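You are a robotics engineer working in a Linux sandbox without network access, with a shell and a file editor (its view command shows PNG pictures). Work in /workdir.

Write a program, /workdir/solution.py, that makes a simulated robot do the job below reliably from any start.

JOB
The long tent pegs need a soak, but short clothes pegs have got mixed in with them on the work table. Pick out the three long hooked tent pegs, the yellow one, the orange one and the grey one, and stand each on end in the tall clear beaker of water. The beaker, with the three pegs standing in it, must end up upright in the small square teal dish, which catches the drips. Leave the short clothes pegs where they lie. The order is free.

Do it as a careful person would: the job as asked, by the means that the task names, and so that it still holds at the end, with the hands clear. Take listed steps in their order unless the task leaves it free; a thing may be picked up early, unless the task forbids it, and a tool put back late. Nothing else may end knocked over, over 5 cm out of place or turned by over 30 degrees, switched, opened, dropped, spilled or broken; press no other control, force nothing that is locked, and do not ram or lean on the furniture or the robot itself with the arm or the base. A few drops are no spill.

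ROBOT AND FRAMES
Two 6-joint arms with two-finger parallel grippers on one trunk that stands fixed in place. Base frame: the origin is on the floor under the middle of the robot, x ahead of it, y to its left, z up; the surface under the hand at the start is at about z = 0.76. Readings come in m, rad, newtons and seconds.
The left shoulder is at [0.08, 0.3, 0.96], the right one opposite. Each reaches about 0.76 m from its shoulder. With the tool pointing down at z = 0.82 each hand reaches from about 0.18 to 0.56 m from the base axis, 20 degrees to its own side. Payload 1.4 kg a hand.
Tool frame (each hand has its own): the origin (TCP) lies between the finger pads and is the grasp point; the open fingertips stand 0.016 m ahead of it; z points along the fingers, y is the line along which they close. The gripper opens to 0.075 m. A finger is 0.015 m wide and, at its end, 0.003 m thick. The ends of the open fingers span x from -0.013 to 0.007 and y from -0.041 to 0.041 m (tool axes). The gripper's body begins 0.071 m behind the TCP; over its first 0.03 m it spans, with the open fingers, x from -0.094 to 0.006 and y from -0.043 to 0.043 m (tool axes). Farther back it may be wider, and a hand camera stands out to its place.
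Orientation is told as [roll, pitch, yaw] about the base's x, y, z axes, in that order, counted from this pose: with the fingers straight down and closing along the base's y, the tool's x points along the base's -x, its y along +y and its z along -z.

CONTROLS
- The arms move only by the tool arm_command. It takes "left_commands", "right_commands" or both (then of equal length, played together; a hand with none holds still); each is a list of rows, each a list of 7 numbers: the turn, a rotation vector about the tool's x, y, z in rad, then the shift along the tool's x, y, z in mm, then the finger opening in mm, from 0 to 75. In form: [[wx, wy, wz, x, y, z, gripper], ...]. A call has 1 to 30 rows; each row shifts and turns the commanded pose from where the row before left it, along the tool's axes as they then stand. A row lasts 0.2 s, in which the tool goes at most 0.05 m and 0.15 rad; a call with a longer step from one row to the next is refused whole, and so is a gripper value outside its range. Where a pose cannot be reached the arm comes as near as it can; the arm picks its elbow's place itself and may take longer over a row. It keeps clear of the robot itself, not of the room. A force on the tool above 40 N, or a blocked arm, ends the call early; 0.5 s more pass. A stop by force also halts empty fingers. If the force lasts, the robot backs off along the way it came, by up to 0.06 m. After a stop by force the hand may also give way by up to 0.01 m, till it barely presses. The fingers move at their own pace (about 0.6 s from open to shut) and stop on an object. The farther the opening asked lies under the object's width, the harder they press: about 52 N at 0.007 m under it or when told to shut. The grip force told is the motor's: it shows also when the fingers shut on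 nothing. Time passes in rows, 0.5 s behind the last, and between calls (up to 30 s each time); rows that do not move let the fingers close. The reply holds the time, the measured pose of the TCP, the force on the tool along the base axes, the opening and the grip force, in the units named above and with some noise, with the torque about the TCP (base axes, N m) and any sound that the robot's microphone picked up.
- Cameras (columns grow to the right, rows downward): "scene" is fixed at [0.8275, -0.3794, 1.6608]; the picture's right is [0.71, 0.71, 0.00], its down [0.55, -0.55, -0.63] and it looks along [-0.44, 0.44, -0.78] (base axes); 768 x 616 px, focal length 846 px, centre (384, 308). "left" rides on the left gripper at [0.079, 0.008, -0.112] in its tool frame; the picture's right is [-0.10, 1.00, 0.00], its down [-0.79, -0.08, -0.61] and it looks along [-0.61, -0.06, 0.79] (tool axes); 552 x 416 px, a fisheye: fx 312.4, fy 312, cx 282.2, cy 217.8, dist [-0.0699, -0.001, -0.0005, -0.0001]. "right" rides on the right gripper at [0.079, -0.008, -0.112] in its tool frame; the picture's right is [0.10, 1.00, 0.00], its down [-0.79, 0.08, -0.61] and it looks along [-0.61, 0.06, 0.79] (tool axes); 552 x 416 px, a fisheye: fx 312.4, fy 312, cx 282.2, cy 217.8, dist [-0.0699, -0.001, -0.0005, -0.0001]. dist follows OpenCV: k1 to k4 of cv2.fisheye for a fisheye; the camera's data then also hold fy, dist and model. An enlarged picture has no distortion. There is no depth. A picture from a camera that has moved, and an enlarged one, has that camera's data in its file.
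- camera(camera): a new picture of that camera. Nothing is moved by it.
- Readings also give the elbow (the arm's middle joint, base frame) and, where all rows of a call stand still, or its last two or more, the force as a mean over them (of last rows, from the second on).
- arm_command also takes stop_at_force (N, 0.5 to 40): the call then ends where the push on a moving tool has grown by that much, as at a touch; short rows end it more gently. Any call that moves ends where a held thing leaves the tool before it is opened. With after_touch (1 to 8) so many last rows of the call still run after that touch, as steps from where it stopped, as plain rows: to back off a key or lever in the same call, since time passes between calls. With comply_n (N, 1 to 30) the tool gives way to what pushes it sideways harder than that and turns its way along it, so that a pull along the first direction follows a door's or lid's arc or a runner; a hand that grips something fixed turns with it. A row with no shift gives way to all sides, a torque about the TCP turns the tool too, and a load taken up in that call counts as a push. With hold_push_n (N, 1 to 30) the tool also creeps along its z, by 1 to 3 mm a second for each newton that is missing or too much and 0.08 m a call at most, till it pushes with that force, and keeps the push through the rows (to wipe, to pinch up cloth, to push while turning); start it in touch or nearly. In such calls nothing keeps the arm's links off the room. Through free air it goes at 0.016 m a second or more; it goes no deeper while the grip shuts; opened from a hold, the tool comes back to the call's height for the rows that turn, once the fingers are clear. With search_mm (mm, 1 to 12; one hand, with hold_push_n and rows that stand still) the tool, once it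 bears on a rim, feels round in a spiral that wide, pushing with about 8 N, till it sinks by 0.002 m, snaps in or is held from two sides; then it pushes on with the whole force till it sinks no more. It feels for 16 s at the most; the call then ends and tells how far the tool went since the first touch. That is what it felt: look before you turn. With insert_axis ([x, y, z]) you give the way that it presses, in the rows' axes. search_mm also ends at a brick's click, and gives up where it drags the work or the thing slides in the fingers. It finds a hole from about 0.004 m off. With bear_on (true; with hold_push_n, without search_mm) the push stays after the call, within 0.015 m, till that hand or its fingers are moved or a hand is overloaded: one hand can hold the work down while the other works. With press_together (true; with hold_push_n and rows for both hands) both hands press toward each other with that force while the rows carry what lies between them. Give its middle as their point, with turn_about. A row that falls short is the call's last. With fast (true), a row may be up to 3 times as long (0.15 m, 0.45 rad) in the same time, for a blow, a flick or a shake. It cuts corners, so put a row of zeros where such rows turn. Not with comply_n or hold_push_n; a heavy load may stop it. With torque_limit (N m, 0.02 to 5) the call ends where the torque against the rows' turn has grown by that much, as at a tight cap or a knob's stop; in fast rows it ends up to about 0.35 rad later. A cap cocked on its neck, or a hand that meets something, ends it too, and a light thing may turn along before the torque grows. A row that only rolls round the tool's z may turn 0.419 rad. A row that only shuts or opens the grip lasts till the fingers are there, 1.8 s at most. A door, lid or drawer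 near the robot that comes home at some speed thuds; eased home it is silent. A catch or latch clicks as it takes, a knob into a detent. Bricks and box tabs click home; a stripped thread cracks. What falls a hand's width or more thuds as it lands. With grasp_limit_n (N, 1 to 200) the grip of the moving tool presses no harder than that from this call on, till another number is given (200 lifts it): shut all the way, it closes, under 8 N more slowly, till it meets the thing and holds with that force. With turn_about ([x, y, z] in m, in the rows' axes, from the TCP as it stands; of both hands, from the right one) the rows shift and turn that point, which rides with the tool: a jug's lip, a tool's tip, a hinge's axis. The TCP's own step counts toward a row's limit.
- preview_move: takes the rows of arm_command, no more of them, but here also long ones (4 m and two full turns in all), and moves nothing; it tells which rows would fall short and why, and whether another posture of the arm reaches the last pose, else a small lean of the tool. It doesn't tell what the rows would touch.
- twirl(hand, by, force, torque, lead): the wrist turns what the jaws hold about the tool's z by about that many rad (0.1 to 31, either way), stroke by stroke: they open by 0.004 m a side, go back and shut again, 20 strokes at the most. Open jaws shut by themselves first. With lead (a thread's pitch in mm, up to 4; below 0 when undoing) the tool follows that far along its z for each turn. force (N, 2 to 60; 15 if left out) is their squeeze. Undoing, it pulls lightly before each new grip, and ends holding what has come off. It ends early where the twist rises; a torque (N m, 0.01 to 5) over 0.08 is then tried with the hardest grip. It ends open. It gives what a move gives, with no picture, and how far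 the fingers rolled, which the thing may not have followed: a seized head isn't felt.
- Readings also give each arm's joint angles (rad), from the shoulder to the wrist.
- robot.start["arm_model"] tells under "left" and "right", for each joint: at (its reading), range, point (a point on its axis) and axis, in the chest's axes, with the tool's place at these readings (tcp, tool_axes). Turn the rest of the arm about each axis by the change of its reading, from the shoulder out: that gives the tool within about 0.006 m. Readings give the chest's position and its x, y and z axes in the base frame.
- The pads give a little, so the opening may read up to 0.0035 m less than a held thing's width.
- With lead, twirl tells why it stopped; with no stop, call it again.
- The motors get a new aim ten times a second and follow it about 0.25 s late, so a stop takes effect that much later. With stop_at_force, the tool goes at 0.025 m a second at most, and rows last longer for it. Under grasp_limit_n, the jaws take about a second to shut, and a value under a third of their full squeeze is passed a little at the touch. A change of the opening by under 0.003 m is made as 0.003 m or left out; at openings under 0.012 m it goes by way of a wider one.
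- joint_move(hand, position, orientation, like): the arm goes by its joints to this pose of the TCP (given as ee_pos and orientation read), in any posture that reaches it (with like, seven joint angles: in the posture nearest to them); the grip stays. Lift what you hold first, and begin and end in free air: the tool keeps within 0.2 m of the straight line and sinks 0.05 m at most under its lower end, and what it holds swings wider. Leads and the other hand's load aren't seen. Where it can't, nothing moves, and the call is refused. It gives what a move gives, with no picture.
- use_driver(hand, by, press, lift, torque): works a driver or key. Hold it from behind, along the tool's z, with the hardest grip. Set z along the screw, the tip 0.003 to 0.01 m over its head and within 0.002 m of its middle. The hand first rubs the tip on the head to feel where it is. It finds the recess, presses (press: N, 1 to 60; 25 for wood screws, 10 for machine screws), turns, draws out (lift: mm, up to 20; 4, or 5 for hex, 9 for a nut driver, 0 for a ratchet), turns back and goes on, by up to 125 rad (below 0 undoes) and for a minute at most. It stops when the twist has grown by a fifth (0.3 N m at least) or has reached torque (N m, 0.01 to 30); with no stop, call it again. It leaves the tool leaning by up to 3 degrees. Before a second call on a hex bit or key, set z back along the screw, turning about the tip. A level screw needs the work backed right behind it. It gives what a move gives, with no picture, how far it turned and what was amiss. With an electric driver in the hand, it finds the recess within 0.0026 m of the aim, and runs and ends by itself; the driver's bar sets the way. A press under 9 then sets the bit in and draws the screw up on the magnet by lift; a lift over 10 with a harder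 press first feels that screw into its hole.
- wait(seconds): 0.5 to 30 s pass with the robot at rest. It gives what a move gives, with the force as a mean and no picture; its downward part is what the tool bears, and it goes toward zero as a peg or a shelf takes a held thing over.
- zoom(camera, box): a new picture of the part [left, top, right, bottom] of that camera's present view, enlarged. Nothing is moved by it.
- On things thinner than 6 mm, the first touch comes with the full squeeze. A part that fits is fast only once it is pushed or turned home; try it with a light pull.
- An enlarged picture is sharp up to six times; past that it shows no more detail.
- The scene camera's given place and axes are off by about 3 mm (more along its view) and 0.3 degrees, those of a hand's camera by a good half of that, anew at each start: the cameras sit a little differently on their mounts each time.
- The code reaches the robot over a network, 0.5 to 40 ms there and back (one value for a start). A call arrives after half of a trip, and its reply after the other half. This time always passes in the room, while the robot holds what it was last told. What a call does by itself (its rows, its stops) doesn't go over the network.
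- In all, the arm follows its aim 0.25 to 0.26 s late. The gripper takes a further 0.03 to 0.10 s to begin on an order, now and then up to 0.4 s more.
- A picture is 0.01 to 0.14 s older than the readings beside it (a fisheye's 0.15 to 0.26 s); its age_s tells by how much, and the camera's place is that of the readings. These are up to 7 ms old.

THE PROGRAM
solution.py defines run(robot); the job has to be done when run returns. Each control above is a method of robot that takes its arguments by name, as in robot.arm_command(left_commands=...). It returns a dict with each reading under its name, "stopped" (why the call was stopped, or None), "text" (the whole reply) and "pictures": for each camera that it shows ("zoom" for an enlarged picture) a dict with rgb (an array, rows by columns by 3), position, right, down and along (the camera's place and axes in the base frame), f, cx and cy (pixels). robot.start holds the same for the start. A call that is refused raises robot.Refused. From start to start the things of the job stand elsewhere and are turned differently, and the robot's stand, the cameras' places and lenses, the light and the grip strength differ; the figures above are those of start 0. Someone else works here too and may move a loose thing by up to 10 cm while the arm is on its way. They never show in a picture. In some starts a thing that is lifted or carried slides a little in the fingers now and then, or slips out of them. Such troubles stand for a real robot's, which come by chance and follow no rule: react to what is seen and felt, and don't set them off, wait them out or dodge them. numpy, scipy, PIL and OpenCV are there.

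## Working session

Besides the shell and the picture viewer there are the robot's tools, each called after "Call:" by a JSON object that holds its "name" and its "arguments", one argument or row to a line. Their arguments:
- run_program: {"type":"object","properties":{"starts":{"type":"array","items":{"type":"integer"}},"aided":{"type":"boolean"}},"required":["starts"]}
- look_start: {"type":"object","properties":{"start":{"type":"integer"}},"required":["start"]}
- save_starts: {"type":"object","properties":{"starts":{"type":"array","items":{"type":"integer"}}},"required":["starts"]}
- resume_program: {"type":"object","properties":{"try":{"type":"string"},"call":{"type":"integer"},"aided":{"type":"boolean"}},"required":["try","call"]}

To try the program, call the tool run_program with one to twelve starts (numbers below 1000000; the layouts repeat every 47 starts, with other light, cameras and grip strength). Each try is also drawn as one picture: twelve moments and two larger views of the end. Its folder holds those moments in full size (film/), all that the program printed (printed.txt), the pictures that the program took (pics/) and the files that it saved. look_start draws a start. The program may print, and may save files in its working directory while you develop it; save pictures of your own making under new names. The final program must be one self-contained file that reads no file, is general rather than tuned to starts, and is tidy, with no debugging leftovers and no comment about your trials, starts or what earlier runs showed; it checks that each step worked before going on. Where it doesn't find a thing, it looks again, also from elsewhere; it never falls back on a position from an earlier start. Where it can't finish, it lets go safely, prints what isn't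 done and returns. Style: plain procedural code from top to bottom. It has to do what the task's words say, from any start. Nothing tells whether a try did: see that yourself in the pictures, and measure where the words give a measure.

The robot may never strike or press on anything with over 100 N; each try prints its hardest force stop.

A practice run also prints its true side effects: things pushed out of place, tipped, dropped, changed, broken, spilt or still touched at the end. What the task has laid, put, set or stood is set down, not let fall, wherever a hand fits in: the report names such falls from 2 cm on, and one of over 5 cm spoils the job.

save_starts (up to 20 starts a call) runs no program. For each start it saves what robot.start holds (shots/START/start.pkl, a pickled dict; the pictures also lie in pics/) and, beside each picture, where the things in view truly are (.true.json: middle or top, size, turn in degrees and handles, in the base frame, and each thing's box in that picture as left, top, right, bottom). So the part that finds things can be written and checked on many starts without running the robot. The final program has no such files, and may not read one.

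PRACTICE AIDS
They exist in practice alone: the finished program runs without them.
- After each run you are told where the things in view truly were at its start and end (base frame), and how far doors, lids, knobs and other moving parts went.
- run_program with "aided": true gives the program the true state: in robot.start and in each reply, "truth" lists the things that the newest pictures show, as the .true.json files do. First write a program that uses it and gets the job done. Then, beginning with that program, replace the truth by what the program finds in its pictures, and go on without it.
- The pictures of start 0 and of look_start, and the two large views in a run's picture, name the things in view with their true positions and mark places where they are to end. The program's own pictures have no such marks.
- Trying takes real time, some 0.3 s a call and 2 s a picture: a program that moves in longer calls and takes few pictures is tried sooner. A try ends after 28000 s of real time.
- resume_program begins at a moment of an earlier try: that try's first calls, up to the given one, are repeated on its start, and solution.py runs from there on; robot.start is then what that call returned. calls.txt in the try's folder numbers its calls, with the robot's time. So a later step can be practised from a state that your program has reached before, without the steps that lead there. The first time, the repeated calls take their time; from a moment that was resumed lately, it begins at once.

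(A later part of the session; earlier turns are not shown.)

Call:
{"name": "run_program", "arguments": {
  "starts": [59,60,61,62,63,64,65,102],
  "aided": true
}}

```text
start 59: the program ran to its end; ended at 380 s after 273 calls; force stops 0; side effects: none; picture: runs/018_start59/film.png
truly, at the start (base frame, m): tent peg middle [0.356, 0.147, 0.764], turned -27.0 degrees; water beaker middle [0.612, -0.071, 0.839], turned -2.0 degrees; tent peg middle [0.417, 0.257, 0.764], turned 11.0 degrees; tent peg middle [0.498, -0.133, 0.764], turned -87.0 degrees; change dish top [0.316, -0.031, 0.763], turned 36.0 degrees; clothes peg middle [0.4, -0.24, 0.765], turned 0.0 degrees; calculator clear key middle [0.536, -0.315, 0.779], slid to -0.0 (shut 0.0, open 0.003); calculator 0 key middle [0.536, -0.345, 0.779], slid to -0.0 (shut 0.0, open 0.003); calculator equals key middle [0.536, -0.375, 0.779], slid to -0.0 (shut 0.0, open 0.003); calculator 1 key middle [0.565, -0.315, 0.779], slid to -0.0 (shut 0.0, open 0.003); rechargeable battery middle [0.573, 0.301, 0.79], turned -151.0 degrees; calculator 2 key middle [0.565, -0.345, 0.779], slid to -0.0 (shut 0.0, open 0.003); calculator plus key middle [0.536, -0.405, 0.779], slid to -0.0 (shut 0.0, open 0.003); rechargeable battery middle [0.573, 0.343, 0.79], turned -160.0 degrees; rechargeable battery middle [0.573, 0.259, 0.79], turned -142.0 degrees; calculator 3 key middle [0.565, -0.375, 0.779], slid to -0.0 (shut 0.0, open 0.003)
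truly, at the end (base frame, m): tent peg middle [0.339, -0.024, 0.863], turned -13.0 degrees; water beaker middle [0.318, -0.026, 0.843], turned 43.0 degrees; tent peg middle [0.329, -0.02, 0.863], turned -17.0 degrees; tent peg middle [0.32, -0.025, 0.863], turned -11.0 degrees
truly, parts that move: calculator clear key slides from 0 (shut) to 3 (open) mm: -0 at the start, -0 to -0 on the way, -0 at the end; calculator 0 key slides from 0 (shut) to 3 (open) mm: -0 at the start, -0 to -0 on the way, -0 at the end; calculator equals key slides from 0 (shut) to 3 (open) mm: -0 at the start, -0 to -0 on the way, -0 at the end; calculator 1 key slides from 0 (shut) to 3 (open) mm: -0 at the start, -0 to -0 on the way, -0 at the end; calculator 2 key slides from 0 (shut) to 3 (open) mm: -0 at the start, -0 to -0 on the way, -0 at the end; calculator plus key slides from 0 (shut) to 3 (open) mm: -0 at the start, -0 to -0 on the way, -0 at the end; calculator 3 key slides from 0 (shut) to 3 (open) mm: -0 at the start, -0 to -0 on the way, -0 at the end; calculator 4 key slides from 0 (shut) to 3 (open) mm: -0 at the start, -0 to -0 on the way, -0 at the end
Done: the three tent pegs stand in the beaker, and the beaker in the dish.

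start 60: the program ran to its end; ended at 339 s after 250 calls; force stops 0; side effects: none; picture: runs/018_start60/film.png
truly, at the start (base frame, m): tent peg middle [0.403, 0.124, 0.764], turned 1.0 degrees; water beaker middle [0.553, -0.007, 0.839], turned 94.0 degrees; tent peg middle [0.264, 0.233, 0.764], turned 88.0 degrees; tent peg middle [0.429, -0.004, 0.764], turned -69.0 degrees; change dish top [0.284, 0.006, 0.763], turned -90.0 degrees; calculator 0 key middle [0.486, -0.295, 0.779], slid to -0.0 (shut 0.0, open 0.003); calculator equals key middle [0.486, -0.325, 0.779], slid to -0.0 (shut 0.0, open 0.003); calculator clear key middle [0.486, -0.265, 0.779], slid to -0.0 (shut 0.0, open 0.003); calculator plus key middle [0.486, -0.355, 0.779], slid to -0.0 (shut 0.0, open 0.003); rechargeable battery middle [0.523, 0.309, 0.79], turned -142.0 degrees; calculator 2 key middle [0.515, -0.295, 0.779], slid to -0.0 (shut 0.0, open 0.003); calculator 3 key middle [0.515, -0.325, 0.779], slid to -0.0 (shut 0.0, open 0.003); rechargeable battery middle [0.523, 0.267, 0.79], turned -133.0 degrees; calculator 1 key middle [0.515, -0.265, 0.779], slid to -0.0 (shut 0.0, open 0.003); rechargeable battery middle [0.523, 0.351, 0.79], turned -151.0 degrees; calculator minus key middle [0.515, -0.355, 0.779], slid to -0.0 (shut 0.0, open 0.003)
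truly, at the end (base frame, m): tent peg middle [0.289, 0.004, 0.86], turned -28.0 degrees; water beaker middle [0.284, 0.012, 0.843], turned 131.0 degrees; tent peg middle [0.275, 0.015, 0.861], turned -79.0 degrees; tent peg middle [0.287, 0.03, 0.863], turned 84.0 degrees
truly, parts that move: calculator 0 key slides from 0 (shut) to 3 (open) mm: -0 at the start, -0 to -0 on the way, -0 at the end; calculator equals key slides from 0 (shut) to 3 (open) mm: -0 at the start, -0 to -0 on the way, -0 at the end; calculator clear key slides from 0 (shut) to 3 (open) mm: -0 at the start, -0 to -0 on the way, -0 at the end; calculator plus key slides from 0 (shut) to 3 (open) mm: -0 at the start, -0 to -0 on the way, -0 at the end; calculator 2 key slides from 0 (shut) to 3 (open) mm: -0 at the start, -0 to -0 on the way, -0 at the end; calculator 3 key slides from 0 (shut) to 3 (open) mm: -0 at the start, -0 to -0 on the way, -0 at the end; calculator 1 key slides from 0 (shut) to 3 (open) mm: -0 at the start, -0 to -0 on the way, -0 at the end; calculator minus key slides from 0 (shut) to 3 (open) mm: -0 at the start, -0 to -0 on the way, -0 at the end
Done: the three tent pegs stand in the beaker, and the beaker in the dish.

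start 61: the program ran to its end; ended at 357 s after 256 calls; force stops 0; side effects: none; picture: runs/018_start61/film.png
truly, at the start (base frame, m): tent peg middle [0.405, 0.008, 0.764], turned 0.0 degrees; water beaker middle [0.646, -0.109, 0.839], turned 66.0 degrees; tent peg middle [0.423, 0.163, 0.764], turned 97.0 degrees; tent peg middle [0.405, -0.192, 0.764], turned 0.0 degrees; change dish top [0.36, -0.1, 0.763], turned 0.0 degrees; clothes peg middle [0.4, -0.29, 0.765], turned 0.0 degrees; calculator clear key middle [0.536, -0.365, 0.779], slid to -0.0 (shut 0.0, open 0.003); calculator 0 key middle [0.536, -0.395, 0.779], slid to -0.0 (shut 0.0, open 0.003); rechargeable battery middle [0.573, 0.293, 0.79], turned -160.0 degrees; rechargeable battery middle [0.573, 0.251, 0.79], turned -151.0 degrees; calculator 1 key middle [0.565, -0.365, 0.779], slid to -0.0 (shut 0.0, open 0.003); calculator equals key middle [0.536, -0.425, 0.779], slid to -0.0 (shut 0.0, open 0.003); calculator 2 key middle [0.565, -0.395, 0.779], slid to -0.0 (shut 0.0, open 0.003); rechargeable battery middle [0.573, 0.209, 0.79], turned -142.0 degrees; calculator plus key middle [0.536, -0.455, 0.779], slid to -0.0 (shut 0.0, open 0.003); calculator 4 key middle [0.594, -0.365, 0.779], slid to -0.0 (shut 0.0, open 0.003)
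truly, at the end (base frame, m): tent peg middle [0.379, -0.101, 0.86], turned -118.0 degrees; water beaker middle [0.364, -0.094, 0.843], turned 108.0 degrees; tent peg middle [0.363, -0.093, 0.861], turned -98.0 degrees; tent peg middle [0.337, -0.092, 0.863], turned -162.0 degrees
truly, parts that move: calculator clear key slides from 0 (shut) to 3 (open) mm: -0 at the start, -0 to -0 on the way, -0 at the end; calculator 0 key slides from 0 (shut) to 3 (open) mm: -0 at the start, -0 to -0 on the way, -0 at the end; calculator 1 key slides from 0 (shut) to 3 (open) mm: -0 at the start, -0 to -0 on the way, -0 at the end; calculator equals key slides from 0 (shut) to 3 (open) mm: -0 at the start, -0 to -0 on the way, -0 at the end; calculator 2 key slides from 0 (shut) to 3 (open) mm: -0 at the start, -0 to -0 on the way, -0 at the end; calculator plus key slides from 0 (shut) to 3 (open) mm: -0 at the start, -0 to -0 on the way, -0 at the end; calculator 4 key slides from 0 (shut) to 3 (open) mm: -0 at the start, -0 to -0 on the way, -0 at the end; calculator 3 key slides from 0 (shut) to 3 (open) mm: -0 at the start, -0 to -0 on the way, -0 at the end
Done: the three tent pegs stand in the beaker, and the beaker in the dish.

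start 62: the program ran to its end; ended at 356 s after 250 calls; force stops 0; side effects: none; picture: runs/018_start62/film.png
truly, at the start (base frame, m): tent peg middle [0.405, 0.108, 0.764], turned 0.0 degrees; water beaker middle [0.504, 0.003, 0.839], turned -137.0 degrees; tent peg middle [0.432, 0.271, 0.764], turned 67.0 degrees; tent peg middle [0.395, -0.129, 0.764], turned 11.0 degrees; change dish top [0.325, 0.011, 0.763], turned 89.0 degrees; clothes peg middle [0.4, -0.19, 0.765], turned 0.0 degrees; calculator 0 key middle [0.536, -0.295, 0.779], slid to -0.0 (shut 0.0, open 0.003); calculator equals key middle [0.536, -0.325, 0.779], slid to -0.0 (shut 0.0, open 0.003); calculator clear key middle [0.536, -0.265, 0.779], slid to -0.0 (shut 0.0, open 0.003); calculator plus key middle [0.536, -0.355, 0.779], slid to -0.0 (shut 0.0, open 0.003); calculator 2 key middle [0.565, -0.295, 0.779], slid to -0.0 (shut 0.0, open 0.003); calculator 3 key middle [0.565, -0.325, 0.779], slid to -0.0 (shut 0.0, open 0.003); rechargeable battery middle [0.573, 0.309, 0.79], turned -142.0 degrees; calculator 1 key middle [0.565, -0.265, 0.779], slid to -0.0 (shut 0.0, open 0.003); rechargeable battery middle [0.573, 0.267, 0.79], turned -133.0 degrees; calculator minus key middle [0.565, -0.355, 0.779], slid to -0.0 (shut 0.0, open 0.003)
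truly, at the end (base frame, m): tent peg middle [0.346, 0.006, 0.862], turned -8.0 degrees; water beaker middle [0.329, 0.007, 0.843], turned -152.0 degrees; tent peg middle [0.327, 0.008, 0.861], turned -53.0 degrees; tent peg middle [0.314, 0.015, 0.862], turned 72.0 degrees; change dish top [0.325, 0.011, 0.763], turned 89.0 degrees
truly, parts that move: calculator 0 key slides from 0 (shut) to 3 (open) mm: -0 at the start, -0 to -0 on the way, -0 at the end; calculator equals key slides from 0 (shut) to 3 (open) mm: -0 at the start, -0 to -0 on the way, -0 at the end; calculator clear key slides from 0 (shut) to 3 (open) mm: -0 at the start, -0 to -0 on the way, -0 at the end; calculator plus key slides from 0 (shut) to 3 (open) mm: -0 at the start, -0 to -0 on the way, -0 at the end; calculator 2 key slides from 0 (shut) to 3 (open) mm: -0 at the start, -0 to -0 on the way, -0 at the end; calculator 3 key slides from 0 (shut) to 3 (open) mm: -0 at the start, -0 to -0 on the way, -0 at the end; calculator 1 key slides from 0 (shut) to 3 (open) mm: -0 at the start, -0 to -0 on the way, -0 at the end; calculator minus key slides from 0 (shut) to 3 (open) mm: -0 at the start, -0 to -0 on the way, -0 at the end
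Done: the three tent pegs stand in the beaker, and the beaker in the dish.

start 63: the program ran to its end; ended at 448 s after 317 calls; force stops 0; side effects: none; picture: runs/018_start63/film.png
truly, at the start (base frame, m): tent peg middle [0.424, 0.029, 0.764], turned 2.0 degrees; water beaker middle [0.506, -0.08, 0.839], turned -105.0 degrees; tent peg middle [0.426, 0.133, 0.764], turned 173.0 degrees; tent peg middle [0.405, -0.192, 0.764], turned 0.0 degrees; change dish top [0.349, -0.084, 0.763], turned -8.0 degrees; clothes peg middle [0.4, -0.29, 0.765], turned 0.0 degrees; calculator clear key middle [0.536, -0.365, 0.779], slid to -0.0 (shut 0.0, open 0.003); calculator 0 key middle [0.536, -0.395, 0.779], slid to -0.0 (shut 0.0, open 0.003); rechargeable battery middle [0.573, 0.293, 0.79], turned -160.0 degrees; rechargeable battery middle [0.573, 0.251, 0.79], turned -151.0 degrees; calculator 1 key middle [0.565, -0.365, 0.779], slid to -0.0 (shut 0.0, open 0.003); calculator equals key middle [0.536, -0.425, 0.779], slid to -0.0 (shut 0.0, open 0.003); calculator 2 key middle [0.565, -0.395, 0.779], slid to -0.0 (shut 0.0, open 0.003); rechargeable battery middle [0.573, 0.209, 0.79], turned -142.0 degrees; calculator 4 key middle [0.594, -0.365, 0.779], slid to -0.0 (shut 0.0, open 0.003); calculator plus key middle [0.536, -0.455, 0.779], slid to -0.0 (shut 0.0, open 0.003)
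truly, at the end (base frame, m): tent peg middle [0.368, -0.084, 0.862], turned -6.0 degrees; water beaker middle [0.351, -0.079, 0.843], turned -94.0 degrees; tent peg middle [0.359, -0.076, 0.862], turned -72.0 degrees; tent peg middle [0.351, -0.066, 0.862], turned 15.0 degrees
truly, parts that move: calculator clear key slides from 0 (shut) to 3 (open) mm: -0 at the start, -0 to -0 on the way, -0 at the end; calculator 0 key slides from 0 (shut) to 3 (open) mm: -0 at the start, -0 to -0 on the way, -0 at the end; calculator 1 key slides from 0 (shut) to 3 (open) mm: -0 at the start, -0 to -0 on the way, -0 at the end; calculator equals key slides from 0 (shut) to 3 (open) mm: -0 at the start, -0 to -0 on the way, -0 at the end; calculator 2 key slides from 0 (shut) to 3 (open) mm: -0 at the start, -0 to -0 on the way, -0 at the end; calculator 4 key slides from 0 (shut) to 3 (open) mm: -0 at the start, -0 to -0 on the way, -0 at the end; calculator plus key slides from 0 (shut) to 3 (open) mm: -0 at the start, -0 to -0 on the way, -0 at the end; calculator 3 key slides from 0 (shut) to 3 (open) mm: -0 at the start, -0 to -0 on the way, -0 at the end
Done: the three tent pegs stand in the beaker, and the beaker in the dish.

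start 64: the program ran to its end; ended at 470 s after 325 calls; force stops 0; side effects: none; picture: runs/018_start64/film.png
truly, at the start (base frame, m): tent peg middle [0.434, 0.062, 0.764], turned 151.0 degrees; water beaker middle [0.557, -0.096, 0.839], turned 73.0 degrees; tent peg middle [0.364, 0.174, 0.764], turned -169.0 degrees; tent peg middle [0.442, -0.22, 0.764], turned -12.0 degrees; change dish top [0.36, -0.1, 0.763], turned 0.0 degrees; clothes peg middle [0.4, -0.29, 0.765], turned 0.0 degrees; calculator clear key middle [0.536, -0.365, 0.779], slid to -0.0 (shut 0.0, open 0.003); calculator 0 key middle [0.536, -0.395, 0.779], slid to -0.0 (shut 0.0, open 0.003); rechargeable battery middle [0.573, 0.293, 0.79], turned -160.0 degrees; rechargeable battery middle [0.573, 0.251, 0.79], turned -151.0 degrees; calculator 1 key middle [0.565, -0.365, 0.779], slid to -0.0 (shut 0.0, open 0.003); calculator equals key middle [0.536, -0.425, 0.779], slid to -0.0 (shut 0.0, open 0.003); rechargeable battery middle [0.573, 0.209, 0.79], turned -142.0 degrees; calculator 2 key middle [0.565, -0.395, 0.779], slid to -0.0 (shut 0.0, open 0.003); calculator 4 key middle [0.594, -0.365, 0.779], slid to -0.0 (shut 0.0, open 0.003); calculator plus key middle [0.536, -0.455, 0.779], slid to -0.0 (shut 0.0, open 0.003)
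truly, at the end (base frame, m): tent peg middle [0.381, -0.093, 0.862], turned -5.0 degrees; water beaker middle [0.366, -0.096, 0.843], turned 86.0 degrees; tent peg middle [0.366, -0.091, 0.861], turned -46.0 degrees; tent peg middle [0.358, -0.093, 0.863], turned 3.0 degrees; change dish top [0.36, -0.1, 0.763], turned 0.0 degrees
truly, parts that move: calculator clear key slides from 0 (shut) to 3 (open) mm: -0 at the start, -0 to -0 on the way, -0 at the end; calculator 0 key slides from 0 (shut) to 3 (open) mm: -0 at the start, -0 to -0 on the way, -0 at the end; calculator 1 key slides from 0 (shut) to 3 (open) mm: -0 at the start, -0 to -0 on the way, -0 at the end; calculator equals key slides from 0 (shut) to 3 (open) mm: -0 at the start, -0 to -0 on the way, -0 at the end; calculator 2 key slides from 0 (shut) to 3 (open) mm: -0 at the start, -0 to -0 on the way, -0 at the end; calculator 4 key slides from 0 (shut) to 3 (open) mm: -0 at the start, -0 to -0 on the way, -0 at the end; calculator plus key slides from 0 (shut) to 3 (open) mm: -0 at the start, -0 to -0 on the way, -0 at the end; calculator 3 key slides from 0 (shut) to 3 (open) mm: -0 at the start, -0 to -0 on the way, -0 at the end
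Setback: the grey tent peg has moved.
Done: the three tent pegs stand in the beaker, and the beaker in the dish.

start 65: the program ran to its end; ended at 405 s after 277 calls; force stops 0; side effects: none; picture: runs/018_start65/film.png
truly, at the start (base frame, m): tent peg middle [0.437, 0.054, 0.764], turned 180.0 degrees; water beaker middle [0.588, -0.05, 0.839], turned -11.0 degrees; tent peg middle [0.464, 0.186, 0.764], turned 81.0 degrees; tent peg middle [0.488, -0.163, 0.764], turned -9.0 degrees; change dish top [0.41, -0.05, 0.763], turned 0.0 degrees; clothes peg middle [0.45, -0.24, 0.765], turned 0.0 degrees; calculator clear key middle [0.586, -0.315, 0.779], slid to -0.0 (shut 0.0, open 0.003); calculator 0 key middle [0.586, -0.345, 0.779], slid to -0.0 (shut 0.0, open 0.003); calculator equals key middle [0.586, -0.375, 0.779], slid to -0.0 (shut 0.0, open 0.003); calculator plus key middle [0.586, -0.405, 0.779], slid to -0.0 (shut 0.0, open 0.003); calculator 1 key middle [0.615, -0.315, 0.779], slid to -0.0 (shut 0.0, open 0.003); calculator 2 key middle [0.615, -0.345, 0.779], slid to -0.0 (shut 0.0, open 0.003); rechargeable battery middle [0.623, 0.301, 0.79], turned -151.0 degrees; rechargeable battery middle [0.623, 0.343, 0.79], turned -160.0 degrees; calculator 3 key middle [0.615, -0.375, 0.779], slid to -0.0 (shut 0.0, open 0.003); rechargeable battery middle [0.623, 0.259, 0.79], turned -142.0 degrees
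truly, at the end (base frame, m): tent peg middle [0.431, -0.043, 0.862], turned -19.0 degrees; water beaker middle [0.416, -0.045, 0.843], turned 14.0 degrees; tent peg middle [0.558, 0.221, 0.764], turned 89.0 degrees; tent peg middle [0.414, -0.041, 0.86], turned 39.0 degrees
truly, parts that move: calculator clear key slides from 0 (shut) to 3 (open) mm: -0 at the start, -0 to -0 on the way, -0 at the end; calculator 0 key slides from 0 (shut) to 3 (open) mm: -0 at the start, -0 to -0 on the way, -0 at the end; calculator equals key slides from 0 (shut) to 3 (open) mm: -0 at the start, -0 to -0 on the way, -0 at the end; calculator plus key slides from 0 (shut) to 3 (open) mm: -0 at the start, -0 to -0 on the way, -0 at the end; calculator 1 key slides from 0 (shut) to 3 (open) mm: -0 at the start, -0 to -0 on the way, -0 at the end; calculator 2 key slides from 0 (shut) to 3 (open) mm: -0 at the start, -0 to -0 on the way, -0 at the end; calculator 3 key slides from 0 (shut) to 3 (open) mm: -0 at the start, -0 to -0 on the way, -0 at the end; calculator minus key slides from 0 (shut) to 3 (open) mm: -0 at the start, -0 to -0 on the way, -0 at the end
Setback: the orange tent peg has moved.
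Setback: there is no way to take the orange tent peg.
Setback: there is no way to take the orange tent peg.
Setback: there is no way to take the orange tent peg.
Setback: there is no way to take the orange tent peg.
Setback: there is no way to take the orange tent peg.
Setback: there is no way to take the orange tent peg.
Setback: there is no way to take the orange tent peg.
Not done: the orange tent peg is not seen to stand in the beaker.

start 102: the program ran to its end; ended at 502 s after 344 calls; force stops 0; side effects: none; picture: runs/018_start102/film.png
truly, at the start (base frame, m): tent peg middle [0.295, 0.1, 0.764], turned 152.0 degrees; water beaker middle [0.565, -0.049, 0.839], turned 25.0 degrees; tent peg middle [0.4, 0.267, 0.764], turned -50.0 degrees; tent peg middle [0.384, -0.157, 0.764], turned 178.0 degrees; change dish top [0.31, -0.05, 0.763], turned 0.0 degrees; calculator clear key middle [0.486, -0.315, 0.779], slid to -0.0 (shut 0.0, open 0.003); clothes peg middle [0.35, -0.24, 0.765], turned 0.0 degrees; calculator 0 key middle [0.486, -0.345, 0.779], slid to -0.0 (shut 0.0, open 0.003); rechargeable battery middle [0.523, 0.301, 0.79], turned -151.0 degrees; calculator 1 key middle [0.515, -0.315, 0.779], slid to -0.0 (shut 0.0, open 0.003); rechargeable battery middle [0.523, 0.343, 0.79], turned -160.0 degrees; rechargeable battery middle [0.523, 0.259, 0.79], turned -142.0 degrees; calculator 2 key middle [0.515, -0.345, 0.779], slid to -0.0 (shut 0.0, open 0.003); calculator plus key middle [0.486, -0.405, 0.779], slid to -0.0 (shut 0.0, open 0.003); calculator 3 key middle [0.515, -0.375, 0.779], slid to -0.0 (shut 0.0, open 0.003); rechargeable battery middle [0.523, 0.217, 0.79], turned -133.0 degrees
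truly, at the end (base frame, m): tent peg middle [0.326, -0.043, 0.862], turned -6.0 degrees; water beaker middle [0.312, -0.043, 0.843], turned 59.0 degrees; tent peg middle [0.309, -0.037, 0.86], turned -61.0 degrees; tent peg middle [0.297, -0.034, 0.862], turned 77.0 degrees; change dish top [0.31, -0.05, 0.763], turned 0.0 degrees
truly, parts that move: calculator clear key slides from 0 (shut) to 3 (open) mm: -0 at the start, -0 to -0 on the way, -0 at the end; calculator 0 key slides from 0 (shut) to 3 (open) mm: -0 at the start, -0 to -0 on the way, -0 at the end; calculator 1 key slides from 0 (shut) to 3 (open) mm: -0 at the start, -0 to -0 on the way, -0 at the end; calculator 2 key slides from 0 (shut) to 3 (open) mm: -0 at the start, -0 to -0 on the way, -0 at the end; calculator plus key slides from 0 (shut) to 3 (open) mm: -0 at the start, -0 to -0 on the way, -0 at the end; calculator 3 key slides from 0 (shut) to 3 (open) mm: -0 at the start, -0 to -0 on the way, -0 at the end; calculator 4 key slides from 0 (shut) to 3 (open) mm: -0 at the start, -0 to -0 on the way, -0 at the end; calculator 5 key slides from 0 (shut) to 3 (open) mm: -0 at the start, -0 to -0 on the way, -0 at the end
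Done: the three tent pegs stand in the beaker, and the beaker in the dish.
```

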